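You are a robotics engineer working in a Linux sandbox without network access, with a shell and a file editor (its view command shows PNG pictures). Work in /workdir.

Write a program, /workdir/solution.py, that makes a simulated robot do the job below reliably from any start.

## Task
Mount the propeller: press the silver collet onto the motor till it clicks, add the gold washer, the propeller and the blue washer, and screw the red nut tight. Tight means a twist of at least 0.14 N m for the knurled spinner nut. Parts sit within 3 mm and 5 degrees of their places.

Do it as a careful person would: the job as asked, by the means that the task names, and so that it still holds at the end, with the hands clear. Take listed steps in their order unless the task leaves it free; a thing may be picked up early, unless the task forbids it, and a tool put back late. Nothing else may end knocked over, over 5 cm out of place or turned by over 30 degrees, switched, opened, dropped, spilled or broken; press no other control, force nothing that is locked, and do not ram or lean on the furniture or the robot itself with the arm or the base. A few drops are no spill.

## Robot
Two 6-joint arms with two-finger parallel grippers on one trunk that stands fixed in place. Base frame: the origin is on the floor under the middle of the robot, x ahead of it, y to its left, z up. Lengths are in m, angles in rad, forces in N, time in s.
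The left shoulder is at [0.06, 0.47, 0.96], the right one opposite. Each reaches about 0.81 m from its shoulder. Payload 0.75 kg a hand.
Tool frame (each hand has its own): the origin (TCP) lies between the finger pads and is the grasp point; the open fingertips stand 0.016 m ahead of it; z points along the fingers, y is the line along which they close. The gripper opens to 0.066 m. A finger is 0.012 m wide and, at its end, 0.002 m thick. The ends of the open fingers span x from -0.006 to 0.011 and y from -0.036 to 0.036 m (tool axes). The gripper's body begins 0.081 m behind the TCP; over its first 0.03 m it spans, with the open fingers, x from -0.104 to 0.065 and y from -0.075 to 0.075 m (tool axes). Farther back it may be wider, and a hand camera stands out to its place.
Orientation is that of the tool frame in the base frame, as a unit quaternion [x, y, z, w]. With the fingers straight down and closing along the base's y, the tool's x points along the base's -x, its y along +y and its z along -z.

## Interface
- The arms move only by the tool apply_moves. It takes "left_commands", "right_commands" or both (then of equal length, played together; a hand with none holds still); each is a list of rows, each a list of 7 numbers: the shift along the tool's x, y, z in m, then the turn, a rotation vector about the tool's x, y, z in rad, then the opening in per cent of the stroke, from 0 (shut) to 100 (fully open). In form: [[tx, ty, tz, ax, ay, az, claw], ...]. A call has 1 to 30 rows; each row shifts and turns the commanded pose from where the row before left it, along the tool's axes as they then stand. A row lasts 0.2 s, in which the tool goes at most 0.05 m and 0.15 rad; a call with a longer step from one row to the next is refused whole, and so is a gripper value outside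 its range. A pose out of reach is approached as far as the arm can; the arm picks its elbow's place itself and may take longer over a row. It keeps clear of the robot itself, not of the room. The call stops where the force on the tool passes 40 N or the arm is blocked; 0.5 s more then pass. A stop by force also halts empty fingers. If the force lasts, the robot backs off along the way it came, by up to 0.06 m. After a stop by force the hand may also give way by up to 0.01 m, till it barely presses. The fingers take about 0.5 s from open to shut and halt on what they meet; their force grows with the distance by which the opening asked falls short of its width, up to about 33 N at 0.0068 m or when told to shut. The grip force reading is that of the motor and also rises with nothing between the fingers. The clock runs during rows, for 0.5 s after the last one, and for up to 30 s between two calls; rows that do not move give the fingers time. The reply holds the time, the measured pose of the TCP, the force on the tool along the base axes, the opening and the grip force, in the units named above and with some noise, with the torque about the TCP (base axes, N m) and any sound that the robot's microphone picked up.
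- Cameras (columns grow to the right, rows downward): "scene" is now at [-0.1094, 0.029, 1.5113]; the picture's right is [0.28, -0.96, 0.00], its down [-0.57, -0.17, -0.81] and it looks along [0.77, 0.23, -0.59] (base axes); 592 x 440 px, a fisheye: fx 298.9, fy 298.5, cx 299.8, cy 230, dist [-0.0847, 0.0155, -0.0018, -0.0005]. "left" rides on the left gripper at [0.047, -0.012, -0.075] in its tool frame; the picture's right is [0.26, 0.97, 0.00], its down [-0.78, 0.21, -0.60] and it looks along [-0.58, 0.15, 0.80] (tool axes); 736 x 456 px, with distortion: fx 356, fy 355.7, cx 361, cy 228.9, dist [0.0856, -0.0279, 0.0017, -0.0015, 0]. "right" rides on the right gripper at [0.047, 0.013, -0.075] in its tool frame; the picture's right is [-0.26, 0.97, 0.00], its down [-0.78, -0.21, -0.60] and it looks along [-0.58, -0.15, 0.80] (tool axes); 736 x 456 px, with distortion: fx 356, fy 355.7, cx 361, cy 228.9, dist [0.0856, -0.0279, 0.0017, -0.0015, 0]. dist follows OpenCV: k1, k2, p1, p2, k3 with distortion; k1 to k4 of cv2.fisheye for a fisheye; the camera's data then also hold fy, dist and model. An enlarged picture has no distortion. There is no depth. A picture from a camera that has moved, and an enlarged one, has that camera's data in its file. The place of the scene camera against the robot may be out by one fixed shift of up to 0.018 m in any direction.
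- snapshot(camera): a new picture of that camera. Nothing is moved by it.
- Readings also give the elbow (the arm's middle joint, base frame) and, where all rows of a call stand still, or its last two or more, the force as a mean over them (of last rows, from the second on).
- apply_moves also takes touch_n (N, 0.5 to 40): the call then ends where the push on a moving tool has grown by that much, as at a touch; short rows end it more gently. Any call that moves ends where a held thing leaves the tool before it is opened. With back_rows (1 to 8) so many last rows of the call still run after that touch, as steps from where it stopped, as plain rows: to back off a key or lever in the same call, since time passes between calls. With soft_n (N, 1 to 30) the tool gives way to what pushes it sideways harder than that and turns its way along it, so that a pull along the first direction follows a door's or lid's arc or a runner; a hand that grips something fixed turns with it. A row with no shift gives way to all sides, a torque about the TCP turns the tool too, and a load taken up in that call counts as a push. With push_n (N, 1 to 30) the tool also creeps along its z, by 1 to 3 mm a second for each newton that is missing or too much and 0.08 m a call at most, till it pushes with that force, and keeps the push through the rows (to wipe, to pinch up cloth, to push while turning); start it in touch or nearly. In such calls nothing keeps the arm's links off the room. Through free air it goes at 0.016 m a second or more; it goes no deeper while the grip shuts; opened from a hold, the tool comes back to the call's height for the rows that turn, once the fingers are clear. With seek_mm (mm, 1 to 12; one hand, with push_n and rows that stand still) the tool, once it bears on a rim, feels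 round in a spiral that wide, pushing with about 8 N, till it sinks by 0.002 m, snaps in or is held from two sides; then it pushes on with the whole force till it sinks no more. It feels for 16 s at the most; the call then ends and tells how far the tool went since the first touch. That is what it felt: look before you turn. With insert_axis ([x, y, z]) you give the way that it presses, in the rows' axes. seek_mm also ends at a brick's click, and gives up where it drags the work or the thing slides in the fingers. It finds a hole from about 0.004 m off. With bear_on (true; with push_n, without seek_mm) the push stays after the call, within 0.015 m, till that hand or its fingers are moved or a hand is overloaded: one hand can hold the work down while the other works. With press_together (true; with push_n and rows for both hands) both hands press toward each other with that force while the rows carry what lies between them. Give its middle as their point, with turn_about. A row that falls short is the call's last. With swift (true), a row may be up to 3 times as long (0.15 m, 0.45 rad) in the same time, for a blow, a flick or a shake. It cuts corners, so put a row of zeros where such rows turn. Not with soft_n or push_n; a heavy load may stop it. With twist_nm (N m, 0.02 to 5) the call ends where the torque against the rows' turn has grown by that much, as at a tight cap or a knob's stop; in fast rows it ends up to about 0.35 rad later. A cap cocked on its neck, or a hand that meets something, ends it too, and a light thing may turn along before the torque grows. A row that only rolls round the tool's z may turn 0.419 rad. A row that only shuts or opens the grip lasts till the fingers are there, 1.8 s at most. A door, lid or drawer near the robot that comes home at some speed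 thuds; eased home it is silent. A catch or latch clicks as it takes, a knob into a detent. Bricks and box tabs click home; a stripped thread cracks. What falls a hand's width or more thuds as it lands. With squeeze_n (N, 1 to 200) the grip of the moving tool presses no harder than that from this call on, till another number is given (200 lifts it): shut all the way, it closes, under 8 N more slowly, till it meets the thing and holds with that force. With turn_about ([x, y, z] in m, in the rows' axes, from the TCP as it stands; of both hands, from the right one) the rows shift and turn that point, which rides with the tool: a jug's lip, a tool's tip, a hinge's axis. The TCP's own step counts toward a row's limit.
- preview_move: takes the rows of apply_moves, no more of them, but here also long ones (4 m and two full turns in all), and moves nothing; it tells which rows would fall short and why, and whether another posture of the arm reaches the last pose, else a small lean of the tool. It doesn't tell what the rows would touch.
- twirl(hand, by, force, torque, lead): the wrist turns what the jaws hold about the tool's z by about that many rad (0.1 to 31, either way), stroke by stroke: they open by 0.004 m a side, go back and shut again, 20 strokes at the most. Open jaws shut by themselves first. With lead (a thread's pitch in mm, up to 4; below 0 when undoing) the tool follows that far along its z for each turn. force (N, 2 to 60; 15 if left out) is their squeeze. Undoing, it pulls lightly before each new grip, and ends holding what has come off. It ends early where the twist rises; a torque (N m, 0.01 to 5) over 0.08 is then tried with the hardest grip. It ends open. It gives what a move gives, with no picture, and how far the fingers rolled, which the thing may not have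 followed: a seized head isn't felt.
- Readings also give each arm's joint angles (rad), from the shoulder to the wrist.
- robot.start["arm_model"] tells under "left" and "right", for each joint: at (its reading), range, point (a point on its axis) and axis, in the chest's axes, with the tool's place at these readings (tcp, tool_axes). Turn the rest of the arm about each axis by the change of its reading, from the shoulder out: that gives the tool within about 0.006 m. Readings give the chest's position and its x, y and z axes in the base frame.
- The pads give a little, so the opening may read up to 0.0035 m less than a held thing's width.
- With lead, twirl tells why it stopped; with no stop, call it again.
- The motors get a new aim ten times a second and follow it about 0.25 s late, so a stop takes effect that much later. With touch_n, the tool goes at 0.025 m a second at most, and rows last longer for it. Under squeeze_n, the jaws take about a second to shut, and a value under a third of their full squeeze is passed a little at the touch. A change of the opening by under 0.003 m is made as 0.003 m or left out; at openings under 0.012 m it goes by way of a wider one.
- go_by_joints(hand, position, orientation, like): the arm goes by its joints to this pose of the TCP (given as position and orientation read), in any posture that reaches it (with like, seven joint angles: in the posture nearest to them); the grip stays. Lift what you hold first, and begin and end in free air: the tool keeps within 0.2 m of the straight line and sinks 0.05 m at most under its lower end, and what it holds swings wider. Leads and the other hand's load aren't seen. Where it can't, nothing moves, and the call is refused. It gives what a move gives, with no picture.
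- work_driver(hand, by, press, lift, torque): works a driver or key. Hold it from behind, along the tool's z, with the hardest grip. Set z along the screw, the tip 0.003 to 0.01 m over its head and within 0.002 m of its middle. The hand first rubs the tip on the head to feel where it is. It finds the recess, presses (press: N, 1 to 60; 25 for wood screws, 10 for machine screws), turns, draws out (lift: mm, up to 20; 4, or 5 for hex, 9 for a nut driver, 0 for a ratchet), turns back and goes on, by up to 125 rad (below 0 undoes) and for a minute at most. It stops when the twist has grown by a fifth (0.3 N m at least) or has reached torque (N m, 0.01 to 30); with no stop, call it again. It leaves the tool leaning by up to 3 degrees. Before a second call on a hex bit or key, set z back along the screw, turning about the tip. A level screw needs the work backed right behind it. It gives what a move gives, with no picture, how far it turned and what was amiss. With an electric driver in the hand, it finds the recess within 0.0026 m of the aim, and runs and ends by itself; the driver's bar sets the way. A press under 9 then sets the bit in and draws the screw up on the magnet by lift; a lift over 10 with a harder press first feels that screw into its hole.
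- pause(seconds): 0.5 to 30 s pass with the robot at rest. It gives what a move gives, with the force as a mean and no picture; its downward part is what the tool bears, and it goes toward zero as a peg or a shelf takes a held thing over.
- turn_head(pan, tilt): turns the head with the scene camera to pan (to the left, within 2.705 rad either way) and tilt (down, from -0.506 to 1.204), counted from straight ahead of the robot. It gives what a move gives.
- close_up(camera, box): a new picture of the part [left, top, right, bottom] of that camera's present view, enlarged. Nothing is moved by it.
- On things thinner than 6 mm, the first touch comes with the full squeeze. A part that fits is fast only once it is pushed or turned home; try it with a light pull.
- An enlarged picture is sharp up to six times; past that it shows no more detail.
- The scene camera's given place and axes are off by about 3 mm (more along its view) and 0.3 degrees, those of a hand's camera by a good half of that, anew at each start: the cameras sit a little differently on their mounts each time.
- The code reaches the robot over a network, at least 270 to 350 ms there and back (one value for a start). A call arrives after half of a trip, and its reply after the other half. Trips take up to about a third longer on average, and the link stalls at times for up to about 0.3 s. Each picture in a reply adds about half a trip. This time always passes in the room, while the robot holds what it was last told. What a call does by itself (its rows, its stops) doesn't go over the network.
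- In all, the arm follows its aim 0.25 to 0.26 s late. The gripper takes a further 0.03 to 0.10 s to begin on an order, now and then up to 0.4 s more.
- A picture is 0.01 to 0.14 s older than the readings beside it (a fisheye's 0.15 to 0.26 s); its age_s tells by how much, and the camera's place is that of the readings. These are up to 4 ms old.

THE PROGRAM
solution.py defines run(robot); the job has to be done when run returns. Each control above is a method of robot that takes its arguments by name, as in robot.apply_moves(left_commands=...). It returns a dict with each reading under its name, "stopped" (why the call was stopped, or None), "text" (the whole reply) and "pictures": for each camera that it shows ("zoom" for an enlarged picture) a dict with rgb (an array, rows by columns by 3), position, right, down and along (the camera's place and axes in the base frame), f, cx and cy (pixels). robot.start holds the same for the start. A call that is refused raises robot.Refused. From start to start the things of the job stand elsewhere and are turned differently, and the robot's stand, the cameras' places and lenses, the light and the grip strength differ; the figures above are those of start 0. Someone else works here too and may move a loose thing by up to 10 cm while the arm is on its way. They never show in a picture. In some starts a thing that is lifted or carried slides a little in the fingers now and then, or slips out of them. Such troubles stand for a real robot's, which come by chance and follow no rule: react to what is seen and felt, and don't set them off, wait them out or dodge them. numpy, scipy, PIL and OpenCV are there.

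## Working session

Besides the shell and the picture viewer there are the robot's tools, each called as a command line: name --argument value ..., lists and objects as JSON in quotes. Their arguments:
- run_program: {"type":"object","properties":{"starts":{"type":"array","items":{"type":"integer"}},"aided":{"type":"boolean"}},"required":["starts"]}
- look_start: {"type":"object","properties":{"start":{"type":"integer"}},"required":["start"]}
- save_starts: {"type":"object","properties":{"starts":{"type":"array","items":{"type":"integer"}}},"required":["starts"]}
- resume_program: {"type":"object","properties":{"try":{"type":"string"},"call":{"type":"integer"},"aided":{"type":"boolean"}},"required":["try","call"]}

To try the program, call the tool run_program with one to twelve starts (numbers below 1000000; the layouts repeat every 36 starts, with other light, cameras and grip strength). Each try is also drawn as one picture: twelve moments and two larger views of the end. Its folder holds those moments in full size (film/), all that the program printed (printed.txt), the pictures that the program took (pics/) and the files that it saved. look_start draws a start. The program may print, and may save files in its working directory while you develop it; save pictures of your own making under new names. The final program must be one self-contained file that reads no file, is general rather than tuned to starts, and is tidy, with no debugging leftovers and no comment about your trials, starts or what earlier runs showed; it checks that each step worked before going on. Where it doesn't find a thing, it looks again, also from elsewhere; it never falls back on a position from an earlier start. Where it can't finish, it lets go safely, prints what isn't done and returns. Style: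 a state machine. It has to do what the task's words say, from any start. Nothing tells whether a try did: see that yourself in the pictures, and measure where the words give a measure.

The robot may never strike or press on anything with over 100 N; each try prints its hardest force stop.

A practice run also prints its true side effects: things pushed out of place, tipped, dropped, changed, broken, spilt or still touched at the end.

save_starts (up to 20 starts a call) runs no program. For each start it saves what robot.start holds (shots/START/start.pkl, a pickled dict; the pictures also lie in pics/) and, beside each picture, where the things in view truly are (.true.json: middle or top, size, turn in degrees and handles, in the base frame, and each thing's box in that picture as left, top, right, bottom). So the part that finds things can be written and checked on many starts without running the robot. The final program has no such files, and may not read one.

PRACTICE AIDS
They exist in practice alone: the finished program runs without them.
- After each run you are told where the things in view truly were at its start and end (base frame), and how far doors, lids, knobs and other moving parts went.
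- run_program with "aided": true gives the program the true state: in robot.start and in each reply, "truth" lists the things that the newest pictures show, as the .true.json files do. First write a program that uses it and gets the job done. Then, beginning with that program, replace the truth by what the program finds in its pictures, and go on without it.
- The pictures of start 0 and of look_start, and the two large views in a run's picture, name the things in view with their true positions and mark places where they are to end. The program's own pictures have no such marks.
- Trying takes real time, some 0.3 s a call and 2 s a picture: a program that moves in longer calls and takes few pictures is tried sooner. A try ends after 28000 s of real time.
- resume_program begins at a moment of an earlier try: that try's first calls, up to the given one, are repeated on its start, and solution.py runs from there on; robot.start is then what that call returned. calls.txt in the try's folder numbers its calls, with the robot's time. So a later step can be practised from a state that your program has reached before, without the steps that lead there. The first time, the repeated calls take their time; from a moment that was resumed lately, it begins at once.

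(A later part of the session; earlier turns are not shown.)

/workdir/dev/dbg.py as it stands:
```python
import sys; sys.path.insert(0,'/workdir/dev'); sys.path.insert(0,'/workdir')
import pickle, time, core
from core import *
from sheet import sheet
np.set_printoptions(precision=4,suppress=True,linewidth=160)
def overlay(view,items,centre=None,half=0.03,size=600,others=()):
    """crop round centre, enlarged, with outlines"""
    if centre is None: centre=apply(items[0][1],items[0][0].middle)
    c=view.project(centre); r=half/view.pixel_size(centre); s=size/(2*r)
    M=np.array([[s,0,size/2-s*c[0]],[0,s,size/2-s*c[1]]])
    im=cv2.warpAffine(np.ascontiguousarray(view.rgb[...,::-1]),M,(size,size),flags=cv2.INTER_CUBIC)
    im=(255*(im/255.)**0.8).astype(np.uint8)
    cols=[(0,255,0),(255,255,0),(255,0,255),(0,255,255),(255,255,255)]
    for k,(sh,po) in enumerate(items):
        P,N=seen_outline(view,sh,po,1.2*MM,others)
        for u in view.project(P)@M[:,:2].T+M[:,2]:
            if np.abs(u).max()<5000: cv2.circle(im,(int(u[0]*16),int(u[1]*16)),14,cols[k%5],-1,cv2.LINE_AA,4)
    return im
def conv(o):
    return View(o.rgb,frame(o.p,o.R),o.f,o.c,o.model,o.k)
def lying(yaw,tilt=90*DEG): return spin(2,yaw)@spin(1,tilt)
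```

```bash
cd /workdir; cat dev/rig.py; echo ------; cat dev/exp1.py; echo -----; cat dev/t22.py; echo ----; cat dev/t23.py; ls; ls dev runs
```

```text
"""dev instrumentation: traces, overlays, checkpoints"""
import os; os.environ['OMP_NUM_THREADS']=os.environ['OPENBLAS_NUM_THREADS']='1'
import sys; sys.path.insert(0,'/workdir/dev'); sys.path.insert(0,'/workdir')
import core, pickle, time, copyreg, io, wrap as W
from core import *
from dbg import overlay
np.set_printoptions(precision=1,suppress=True,linewidth=200)
S6=np.array([1e3]*3+[57.3]*3)
NAMES={'collet':COLLET,'drive washer':GOLD,'propeller':PROPELLER,'prop washer':BLUE,'knurled spinner nut':NUT}
SH={s.name:s for s in (*ORDER,MOTOR)}
G={'robot':None,'job':None,'k':0,'depth':0,'pics':True}
class P(pickle.Pickler):
    def persistent_id(s,o):
        if isinstance(o,Shape): return o.name
        if o is G['robot']: return 'robot'
    def reducer_override(s,o):
        if isinstance(o,View): o.maps={}
        return NotImplemented
class U(pickle.Unpickler):
    def persistent_load(s,i): return G['robot'] if i=='robot' else SH[i]
def restore(path): return U(open(path,'rb')).load()
def desc(shape,pose):
    m=apply(pose,shape.middle); a=pose[:3,2]
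    return f"{m[0]*1e3:.1f} {m[1]*1e3:.1f} {(m[2]-BENCH_Z)*1e3:.1f} tilt {np.arccos(np.clip(a[2],-1,1))/DEG:.1f}@{np.arctan2(a[1],a[0])/DEG:.0f}"
def tr(shape):
    for n,t in truth(G['robot'].last).items():
        if NAMES.get(n) is shape: c=np.array(t['centre'])*1e3; return f"T[{c[0]:.0f} {c[1]:.0f} {c[2]-860:.0f} t{t['tilt']}]"
    return ''
def shot(tag,views,shape,poses,others):
    if not G['pics']: return
    ims=[overlay(v,[(shape,p) for p in poses],half=0.036,size=360,others=others) for v in views if v.contains(v.project(apply(poses[0],shape.middle)),0)][-2:]
    if ims: G['k']+=1; cv2.imwrite(f"f{G['k']:03d}_{tag}_{shape.name.split()[0]}.jpg",np.hstack(ims))
def patch():
    fit0,tri0=core.fit,core.triangulate
    def fit(views,shape,pose,spread,others=(),**k):
        f=fit0(views,shape,pose,spread,others,**k); who=sys._getframe(1).f_code.co_name
        if who not in('triangulate','leads_in','<listcomp>'):
            print(f"   fit[{who}] {shape.name}: {desc(shape,f.pose)} sup {f.support:.2f} col {f.colour:.2f} moved",difference(f.pose,pose)*S6,tr(shape),'' if all(getattr(v,'placed',1) for v in views) else 'UNPLACED')
            if who!='is_there': shot(who,views,shape,[f.pose],others)
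        return f
    def tri(first,second,shape,pose,others):
        f=tri0(first,second,shape,pose,others)
        print(f"   tri {shape.name}: {desc(shape,f.pose)} sup {f.support:.2f} col {f.colour:.2f} from {desc(shape,pose)}",tr(shape),'' if second.placed else 'UNPLACED'); shot('tri',[*first,second],shape,[f.pose],others)
        return f
    core.fit,core.triangulate=fit,tri
    learn0=ArmModel.learn
    def learn(s,q,cam):
        d=difference(cam,s.camera(q))*S6; learn0(s,q,cam); print('   learn surprise',d,'rest',s.rest*S6)
    ArmModel.learn=learn
    def wrapm(name):
        f=getattr(Arm,name)
        def g(s,target,*a,**k):
            n=G['robot'].n; r=f(s,target,*a,**k)
            snd=[l for l in s.reply['text'].split('\n') if any(w in l.lower() for w in('sound','click','thud','crack','hear'))]
            if name in('glide','settle'): print(f"   [{G['robot'].n}] {name} x{G['robot'].n-n} left",difference(target,s.pose)*S6,'F',s.force,f'w {s.width*1e3:.1f}',*snd)
            elif name=='travel': print(f"   [{G['robot'].n}] travel {s.side} via {len(target)-1} q",np.round(target[-1],2).tolist(),'left',(target[-1]-s.angles)/DEG,f'w {s.width*1e3:.1f}',*snd)
            else: print(f"   [{G['robot'].n}] grip {target*1e3:.0f} -> {s.width*1e3:.1f} F",s.force,s.reply[s.side+'_finger_force'],*snd)
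            return r
        setattr(Arm,name,g)
    for n in('glide','settle','travel','grip'): wrapm(n)
    step0=Job.step
    def step(s,state):
        r=G['robot']; G['job']=s
        print(f"== {state.name} {s.part.name if s.part else ''} call {r.n} clock {r.clock:.0f} cpu {time.process_time():.0f}")
        if state.name in G.get('save',()): P(open(f'ck_{r.n}_{state.name}.pkl','wb')).dump(s)
        nxt=step0(s,state)
        if state.name=='CHOOSE' and s.plan.arm: p=s.plan; print(f"   plan {s.part.name} cost {p.cost:.1f} {p.arm.side} h {p.grip.height*1e3:.1f} lean {p.grip.lean/DEG:.0f}",'' if p.relay is None else 'relay '+desc(s.part,p.relay))
        if state.name=='CALIBRATE' and s.motor is not None: print('   motor',s.motor[:3,3]*1e3)
        return nxt
    Job.step=step
def truth(r):
    T=r.get('truth'); T=T['things'] if isinstance(T,dict) else T
    return {t['name']:t for t in T or []}
def launch(robot,main=None,save=()):
    def go(r):
        G['robot']=r; G['save']=save; patch()
        (main or core.run)(r)
        print('END clock',r.clock,'cpu',time.process_time())
    W.launch(robot,go)
------
from rig import *
def heading(pose): return np.arctan2(pose[1,0],pose[0,0])
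def spiral(j,radius,depth):
    arm=j.plan.arm; t=np.linspace(0,1,25)[1:]
    T=j.tool_for(j.tip-depth); r=radius*np.minimum(np.minimum(t/0.7,1),(1-t)/0.12)
    off=np.c_[r*np.cos(t*6*np.pi),r*np.sin(t*6*np.pi),0*t]
    path=arm.model.angles(shifted(np.tile(T,(24,1,1)),off))
    return arm.follow(path,afresh=True)
def state(j,tag):
    a=j.plan.arm; p=j.held_pose()
    print(f"  {tag}: [{G['robot'].n}] t {G['robot'].clock:.1f} off",(p[:3,3]-j.on_motor(j.tip)[:3,3])*1e3,'tilt %.1f'%(angle_between(p[:3,2],UP)/DEG),'F',a.force,'tz %.3f'%(a.torque@a.pose[:3,2]),'Tv %.2f'%a.torque[2],'w %.1f'%(a.width*1e3),a.reply[a.side+'_finger_force'],nut(),extra(a))
def extra(a):
    L=a.reply['text'].split('\n'); k=[i for i,l in enumerate(L) if l.startswith('head pan')]
    return ' | '.join(L[k[0]+1:]) if k else ''
def nut():
    t=truth(G['robot'].last).get('knurled spinner nut'); p=truth(G['robot'].last).get('propeller')
    return '' if not t else f"N{t['centre']} y{t['yaw']} t{t['tilt']} P{p and p['yaw']}"
def blue(robot):
    j=restore('/workdir/runs/012_start0/ck_296_SEAT.pkl'); arm=j.plan.arm; arm.note(robot.start) if 'left_position' in robot.start else None
    rng=np.random.default_rng(1)
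    for k in range(12):
        o=np.r_[rng.normal(0,1.3*MM,2),0]; print('trial',k,o*1e3)
        if not arm.aim_known: arm.regain()
        arm.glide(shifted(j.tool_for(j.tip+10*MM),o)); 
        if k%3==0: j.measure_grasp()
        arm.glide(shifted(j.tool_for(j.tip+4*MM),o),3*MM); state(j,'over')
        if k%2:
            down=arm.pose[:3,:3].T@-UP
            arm.note(robot.apply_moves(**{arm.side+'_commands':[[0,0,0,0,0,0,0]]*2},push_n=6,seek_mm=5,insert_axis=down.tolist())); state(j,'seek')
            arm.aim_known=False; arm.regain(); state(j,'regained')
        else:
            arm.glide(shifted(j.tool_for(j.tip-4*MM),o),2*MM,afresh=True); state(j,'touch')
            for r in (4,5,6):
                if j.height()<j.tip-2.5*MM: break
                spiral(j,r*MM,5*MM); state(j,'spiral')
        arm.glide(j.tool_for(j.tip+4*MM))
def orbit(j,arm,turn,sink=0,step=0.12,start=None,**kw):
    n=int(np.ceil(abs(turn)/step)); t=np.arange(1,n+1)/n
    start=arm.pose if start is None else start
    T=shifted(j.motor@spin(2,turn*t)@inverse(j.motor)@start,-np.outer(t,UP)*sink)
    return arm.follow(arm.model.angles(T),afresh=True,**kw)
def screw(robot):
    j=restore('/workdir/runs/012_start0/ck_385_SEAT.pkl'); arm=j.plan.arm
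    room=j.room(); st=plan_stroke(j.arms,room,j.on_motor(SEATS[NUT])); print(st.arm.side,st.grip,st.heading/DEG,st.sweep/DEG,heading(j.held_pose())/DEG)
    arm.glide(j.tool_for(j.tip+4*MM),3*MM); state(j,'over')
    down=arm.pose[:3,:3].T@-UP
    arm.note(robot.apply_moves(**{arm.side+'_commands':[[0,0,0,0,0,0,0]]*2},push_n=6,seek_mm=5,insert_axis=down.tolist())); state(j,'seek')
    arm.regain(); state(j,'regained')
    orbit(j,arm,-0.5,start=j.tool_for(j.height()-3*MM),step=0.08); state(j,'turn')
    arm.glide(shifted(arm.pose,4*MM*UP),2*MM,afresh=True); state(j,'pull')
    arm.glide(arm.pose,afresh=True)
    arm.grip(42*MM); state(j,'open'); arm.glide(arm.pose@frame(-20*MM*UP))
    v=j.eyes.from_head(j.on_motor(j.tip)[:3,3],arm); f=core.fit([v],NUT,j.on_motor(j.tip-2*MM),leeway((1,1,3),3),j.stack); state(j,'free')
    z=f.pose[2,3]-BENCH_Z
    if st.arm is not arm: arm.glide(arm.pose@frame(-30*MM*UP)); j.park(arm)
    arm=j.plan.arm=st.arm; j.plan.grip=st.grip; j.grasp=st.grip.pose; arm.claw=100*42/66
    T=j.on_motor(z)@spin(2,st.heading)@st.grip.pose
    if True: j.go(arm,arm.model.angles(T@frame(-35*MM*UP)),room); arm.glide(T@frame(-10*MM*UP))
    if 0: orbit(j,arm,wrap(st.heading-heading(j.held_pose())),start=j.tool_for(z+15*MM))
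    arm.glide(T); arm.settle(T,1.5*MM,1.5*MM,3)
    for k in range(45):
        print('stroke',k,'z',z*1e3); state(j,'start')
        near=z<SEATS[NUT]+2*MM
        T=j.on_motor(z)@spin(2,st.heading)@st.grip.pose
        sq=10
        if near or k<2:
            for i in range(4):
                orbit(j,arm,-st.sweep/4,start=j.on_motor(z)@spin(2,st.heading-i*st.sweep/4)@st.grip.pose,opening=0 if i==0 else None,squeeze_n=sq); state(j,'part')
        else: orbit(j,arm,-st.sweep,start=T,sink=0.4*MM,opening=0,squeeze_n=sq); state(j,'end')
        tz=arm.torque@arm.pose[:3,2]
        z-=1.25*MM*st.sweep/2/np.pi
        if k%5==1:
            arm.grip(40*MM); v=[j.eyes.from_hand(arm,j.on_motor(z+0.02)[:3,3],0.08),j.eyes.from_head(j.on_motor(j.tip)[:3,3],arm)]
            f=core.fit(v,NUT,j.on_motor(z),leeway((.5,.5,2),1),j.stack); z=f.pose[2,3]-BENCH_Z
        z=max(z,SEATS[NUT])
        orbit(j,arm,st.sweep,start=j.on_motor(z)@spin(2,st.heading-st.sweep)@st.grip.pose,opening=40*MM,step=0.13)
        if near and abs(tz)>0.1: break
    for sq in (8,14,20,200):
        print('squeeze',sq)
        for i in range(6):
            orbit(j,arm,-0.2,step=0.05,start=j.on_motor(z)@spin(2,st.heading-i*0.2)@st.grip.pose,opening=0 if i==0 else None,squeeze_n=sq); state(j,'tight')
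        orbit(j,arm,1.2,start=j.on_motor(z)@spin(2,st.heading-1.2)@st.grip.pose,opening=40*MM); j.eyes.from_head(j.on_motor(j.tip)[:3,3],arm); state(j,'open')
-----
from dbg import *
from load import load
class R: pass
def fake(s):
    d=load(f'/workdir/runs/007_start{s}/log.pkl'); r=R(); r.start=d['start']
    B,views,truth=pickle.load(open(f'/workdir/dev/prep{s}.pkl','rb'))
    for v in views+B.tiles+[B.top]: v.hand=None; v.placed=True
    j=Job.__new__(Job); j.robot=r; j.arms=[Arm(r,h) for h in('left','right')]
    for a in j.arms: a.angles=a.home.copy()
    j.eyes=R(); j.eyes.map=B; j.eyes.wide=B.tiles[0]; j.block=None; j.loose={}; j.leads={}; j.mounted={}
    spots = grid(np.arange(0.26, 0.62, 2 * MM), np.arange(-0.32, 0.45, 2 * MM))
    j.motor=max([fit(B.tiles, MOTOR, pose, leeway((2, 2, 0.01), 0)) for pose in search(B.top, MOTOR, spots, 2)],key=lambda f:f.score).pose
    return j,views,truth
if __name__=='__main__':
  for s in map(int,sys.argv[1:]):
    j,views,truth=fake(s); t=time.time(); j.take_stock(); print(s,'motor',j.motor[:2,3],'search',round(time.time()-t,1),[len(l) for l in j.leads.values()])
    for sh,n in zip(ORDER,('collet','drive washer','propeller','prop washer','knurled spinner nut')):
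        d=[norm((apply(p,sh.middle)-truth[n]['centre'])[:2]) for p,_ in j.leads[sh]]
        k=int(np.argmin(d)); p=j.leads[sh][k][0]; j.leads[sh]=[]
        f=fit(j.eyes.map.tiles+views,sh,shifted(p,unit(j.eyes.wide.eye-p[:3,3])*1.25*(truth[n]['centre'][2]-apply(p,sh.middle)[2])),leeway(2,6))
        j.loose[sh]=levelled(f.pose)
        if k or d[k]>0.015: print('   lead',sh.name,k,round(d[k]*1e3))
    j.block=find_block(j.eyes.map.top,j.loose[BLUE])
    t=time.time(); a,q=viewpoint(j.arms,j.room(COLLET),j.loose[COLLET][:3,3],j.eyes.wide.eye); w=j.room().route(a,q); print('   view',a.side,q.round(2),len(w),round(time.time()-t,1))
    while j.wanted:
        t=time.time(); j.choose(); p=j.plan
        if not p.arm: print('   NO PLAN',j.part.name); break
        print(f"   {j.part.name:14s} cost {p.cost:.1f} {p.arm.side} h {p.grip.height*1e3:.1f} lean {p.grip.lean/DEG:.0f}",'' if p.relay is None else ('relay',p.relay[:3,3].round(3),p.relay[:3,2].round(2)),'t',round(time.time()-t,1))
        if p.relay is not None: j.loose[j.part]=levelled(p.relay); j.n=getattr(j,'n',0)+1
        else: del j.loose[j.part]; j.mounted[j.part]=j.on_motor(SEATS[j.part])
        if getattr(j,'n',0)>4: break
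----
import sys; sys.path.insert(0,'/workdir/dev')
import rig; from rig import *
np.set_printoptions(precision=2,suppress=True,linewidth=200)
def show(run,lo,hi,side,text=False):
    for n,(name,kw,r) in enumerate(W.calls(f'/workdir/runs/{run}/calls.pkl')):
        if lo<=n<=hi and 'clock' in r and side+'_position' in r:
            j=r[side+'_joint angles']; s=-1 if side=='left' else 1
            rows=kw.get(side+'_commands',[])
            print(n,name,len(rows),r['clock'],np.array([s*j[0],j[1]+.196,j[3]-.196,s*j[4],j[5],s*j[6]]),np.array(r[side+'_position'])*1e3,r[side+'_gripper_width'],r['stopped'])
            if text and n==hi: print(r['text'])
if __name__=='__main__':
    show('012_start5',85,88,'right',True); show('012_start8',148,149,'left',False)
    show('012_start0',124,124,'left',True)
    j=restore('/workdir/runs/012_start5/ck_76_CHOOSE.pkl'); j.choose(); p=j.plan
    a=p.arm; pose=j.loose[COLLET]; a.angles=a.model.angles(shifted(pose@p.grasp,LIFT*UP)); print(a.angles)
    print(a.model.angles(shifted(p.relay@p.grasp,LIFT*UP)),a.model.angles(shifted(p.relay@p.grip.pose,LIFT*UP)))
__pycache__
build.py
dev
pics
runs
sheet.py
shots
solution.py
src
start0
tab.py
v
dev:
__pycache__
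base.py
cam.py
core.py
dbg.py
exp1.py
geo.pkl
geo2.pkl
load.py
prep0.pkl
prep1.pkl
prep10.pkl
prep11.pkl
prep2.pkl
prep3.pkl
prep4.pkl
prep5.pkl
prep6.pkl
prep7.pkl
prep8.pkl
prep9.pkl
reg.py
rig.py
survey_probe.py
t1.py
t10.py
t11.py
t12.py
t13.py
t14.py
t15.py
t16.py
t17.py
t18.py
t19.py
t2.py
t20.py
t21.py
t22.py
t23.py
t24.py
t25.py
t26.py
t3.py
t4.py
t5.py
t6.py
t7.py
t8.py
t9.py
wrap.py

runs:
002_start1
004_start0
005_start0
005_start1
006_start0
006_start108
006_start36
006_start72
007_start0
007_start1
007_start10
007_start11
007_start2
007_start3
007_start4
007_start5
007_start6
007_start7
007_start8
007_start9
008_start0
009_start0
010_start0
011_start36
012_start0
012_start5
012_start8
013_start0
014_start0
015_start0
```

```bash
cd /workdir; cat dev/wrap.py; cat dev/dbg.py; cat tab.py; cat sheet.py; ls runs/012_start0 | head -80; ls v | head -100
```

```text
"""logging proxy round the robot"""
import pickle,cv2,numpy as np,contextlib,sys,os,traceback,time
class Proxy:
    def __init__(s,robot):
        s._r=robot; s.Refused=robot.Refused; s.start=robot.start; s._f=open('calls.pkl','wb'); s.n=0; s._put('start',{},robot.start); s.last=robot.start; s.clock=0
    def _put(s,name,kw,r):
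        r=dict(r)
        if r.get('pictures'): r['pictures']={k:dict(p,rgb=cv2.imencode('.png',p['rgb'])[1]) for k,p in r['pictures'].items()}
        pickle.dump((name,kw,r),s._f); s._f.flush()
    def __getattr__(s,name):
        def call(**kw):
            s.n+=1
            try: r=getattr(s._r,name)(**kw)
            except s.Refused as e: s._put(name,kw,{'refused':str(e)}); print('REFUSED',name,e); raise
            s._put(name,kw,r); s.last=r; s.clock=r.get('clock',s.clock)
            if r.get('stopped'): print(f'   [{s.n}] STOP',r['stopped'])
            return r
        return call
def calls(path):
    f=open(path,'rb')
    while True:
        try: name,kw,r=pickle.load(f)
        except EOFError: return
        for p in (r.get('pictures') or {}).values(): p['rgb']=cv2.imdecode(p['rgb'],cv2.IMREAD_UNCHANGED)
        yield name,kw,r
def launch(robot,main):
    cv2.setNumThreads(1)
    with open('out.txt','w',buffering=1) as f, contextlib.redirect_stdout(f):
        try: main(Proxy(robot))
        except Exception: traceback.print_exc(file=f); raise
import sys; sys.path.insert(0,'/workdir/dev'); sys.path.insert(0,'/workdir')
import pickle, time, core
from core import *
from sheet import sheet
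np.set_printoptions(precision=4,suppress=True,linewidth=160)
def overlay(view,items,centre=None,half=0.03,size=600,others=()):
    """crop round centre, enlarged, with outlines"""
    if centre is None: centre=apply(items[0][1],items[0][0].middle)
    c=view.project(centre); r=half/view.pixel_size(centre); s=size/(2*r)
    M=np.array([[s,0,size/2-s*c[0]],[0,s,size/2-s*c[1]]])
    im=cv2.warpAffine(np.ascontiguousarray(view.rgb[...,::-1]),M,(size,size),flags=cv2.INTER_CUBIC)
    im=(255*(im/255.)**0.8).astype(np.uint8)
    cols=[(0,255,0),(255,255,0),(255,0,255),(0,255,255),(255,255,255)]
    for k,(sh,po) in enumerate(items):
        P,N=seen_outline(view,sh,po,1.2*MM,others)
        for u in view.project(P)@M[:,:2].T+M[:,2]:
            if np.abs(u).max()<5000: cv2.circle(im,(int(u[0]*16),int(u[1]*16)),14,cols[k%5],-1,cv2.LINE_AA,4)
    return im
def conv(o):
    return View(o.rgb,frame(o.p,o.R),o.f,o.c,o.model,o.k)
def lying(yaw,tilt=90*DEG): return spin(2,yaw)@spin(1,tilt)
import json,pickle,glob
for s in range(36):
    th={}
    for c in ['scene','left','right']:
        for t in json.load(open(f'shots/{s}/pics/000_{c}.true.json'))['things']: th[t['name']]=t
    d=pickle.load(open(f'shots/{s}/start.pkl','rb'))
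    print('---',s,d['left_position'],d['right_position'],d['head pan, tilt'],d['pictures']['scene']['position'])
    for n,t in sorted(th.items()): print('   ',n.ljust(20),*[v for k,v in t.items() if k not in('name','box','size') ], t.get('size') if s<3 else '')
import sys,cv2,numpy as np
def sheet(files,out,cols=3,scale=1.0,labels=None):
    ims=[cv2.imread(f) if isinstance(f,str) else f for f in files]
    h=max(i.shape[0] for i in ims); w=max(i.shape[1] for i in ims)
    h=int(h*scale);w=int(w*scale)
    rows=(len(ims)+cols-1)//cols
    S=np.zeros((rows*h,cols*w,3),np.uint8)
    for k,i in enumerate(ims):
        i=cv2.resize(i,None,fx=scale,fy=scale,interpolation=cv2.INTER_AREA if scale<1 else cv2.INTER_CUBIC)[:h,:w].copy()
        lab=labels[k] if labels else (files[k][-40:] if isinstance(files[k],str) else str(k))
        cv2.putText(i,lab,(3,13),0,0.45,(0,255,255),1)
        S[(k//cols)*h:(k//cols)*h+i.shape[0],(k%cols)*w:(k%cols)*w+i.shape[1]]=i
    cv2.imwrite(out,S)
if __name__=='__main__':
    sheet(sys.argv[4:],sys.argv[1],int(sys.argv[2]),float(sys.argv[3]))
calls.pkl
calls.txt
ck_111_SEAT.pkl
ck_138_CHOOSE.pkl
ck_150_SEAT.pkl
ck_173_CHOOSE.pkl
ck_194_SEAT.pkl
ck_211_SEAT.pkl
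ck_221_SEAT.pkl
ck_239_SEAT.pkl
ck_269_CHOOSE.pkl
ck_296_SEAT.pkl
ck_308_SEAT.pkl
ck_329_SEAT.pkl
ck_364_CHOOSE.pkl
ck_385_SEAT.pkl
ck_404_SCREW.pkl
ck_53_CHOOSE.pkl
ck_70_SEAT.pkl
ck_89_SEAT.pkl
f001_calibrate_motor.jpg
f002_calibrate_motor.jpg
f003_tri_silver.jpg
f004_tri_gold.jpg
f005_tri_propeller.jpg
f006_tri_blue.jpg
f007_tri_red.jpg
f008_pick_silver.jpg
f009_measure_grasp_silver.jpg
f010_measure_grasp_silver.jpg
f011_measure_grasp_silver.jpg
f012_measure_grasp_silver.jpg
f013_check_silver.jpg
f014_pick_gold.jpg
f015_measure_grasp_gold.jpg
f016_measure_grasp_gold.jpg
f017_check_gold.jpg
f018_pick_propeller.jpg
f019_measure_grasp_propeller.jpg
f020_measure_grasp_propeller.jpg
f021_measure_grasp_propeller.jpg
f022_measure_grasp_propeller.jpg
f023_measure_grasp_propeller.jpg
f024_check_propeller.jpg
f025_pick_blue.jpg
f026_measure_grasp_blue.jpg
f027_measure_grasp_blue.jpg
f028_measure_grasp_blue.jpg
f029_measure_grasp_blue.jpg
f030_check_blue.jpg
f031_pick_red.jpg
f032_measure_grasp_red.jpg
f033_measure_grasp_red.jpg
film
film.png
out.txt
pics
printed.txt
solution.py
a.png
b.png
```

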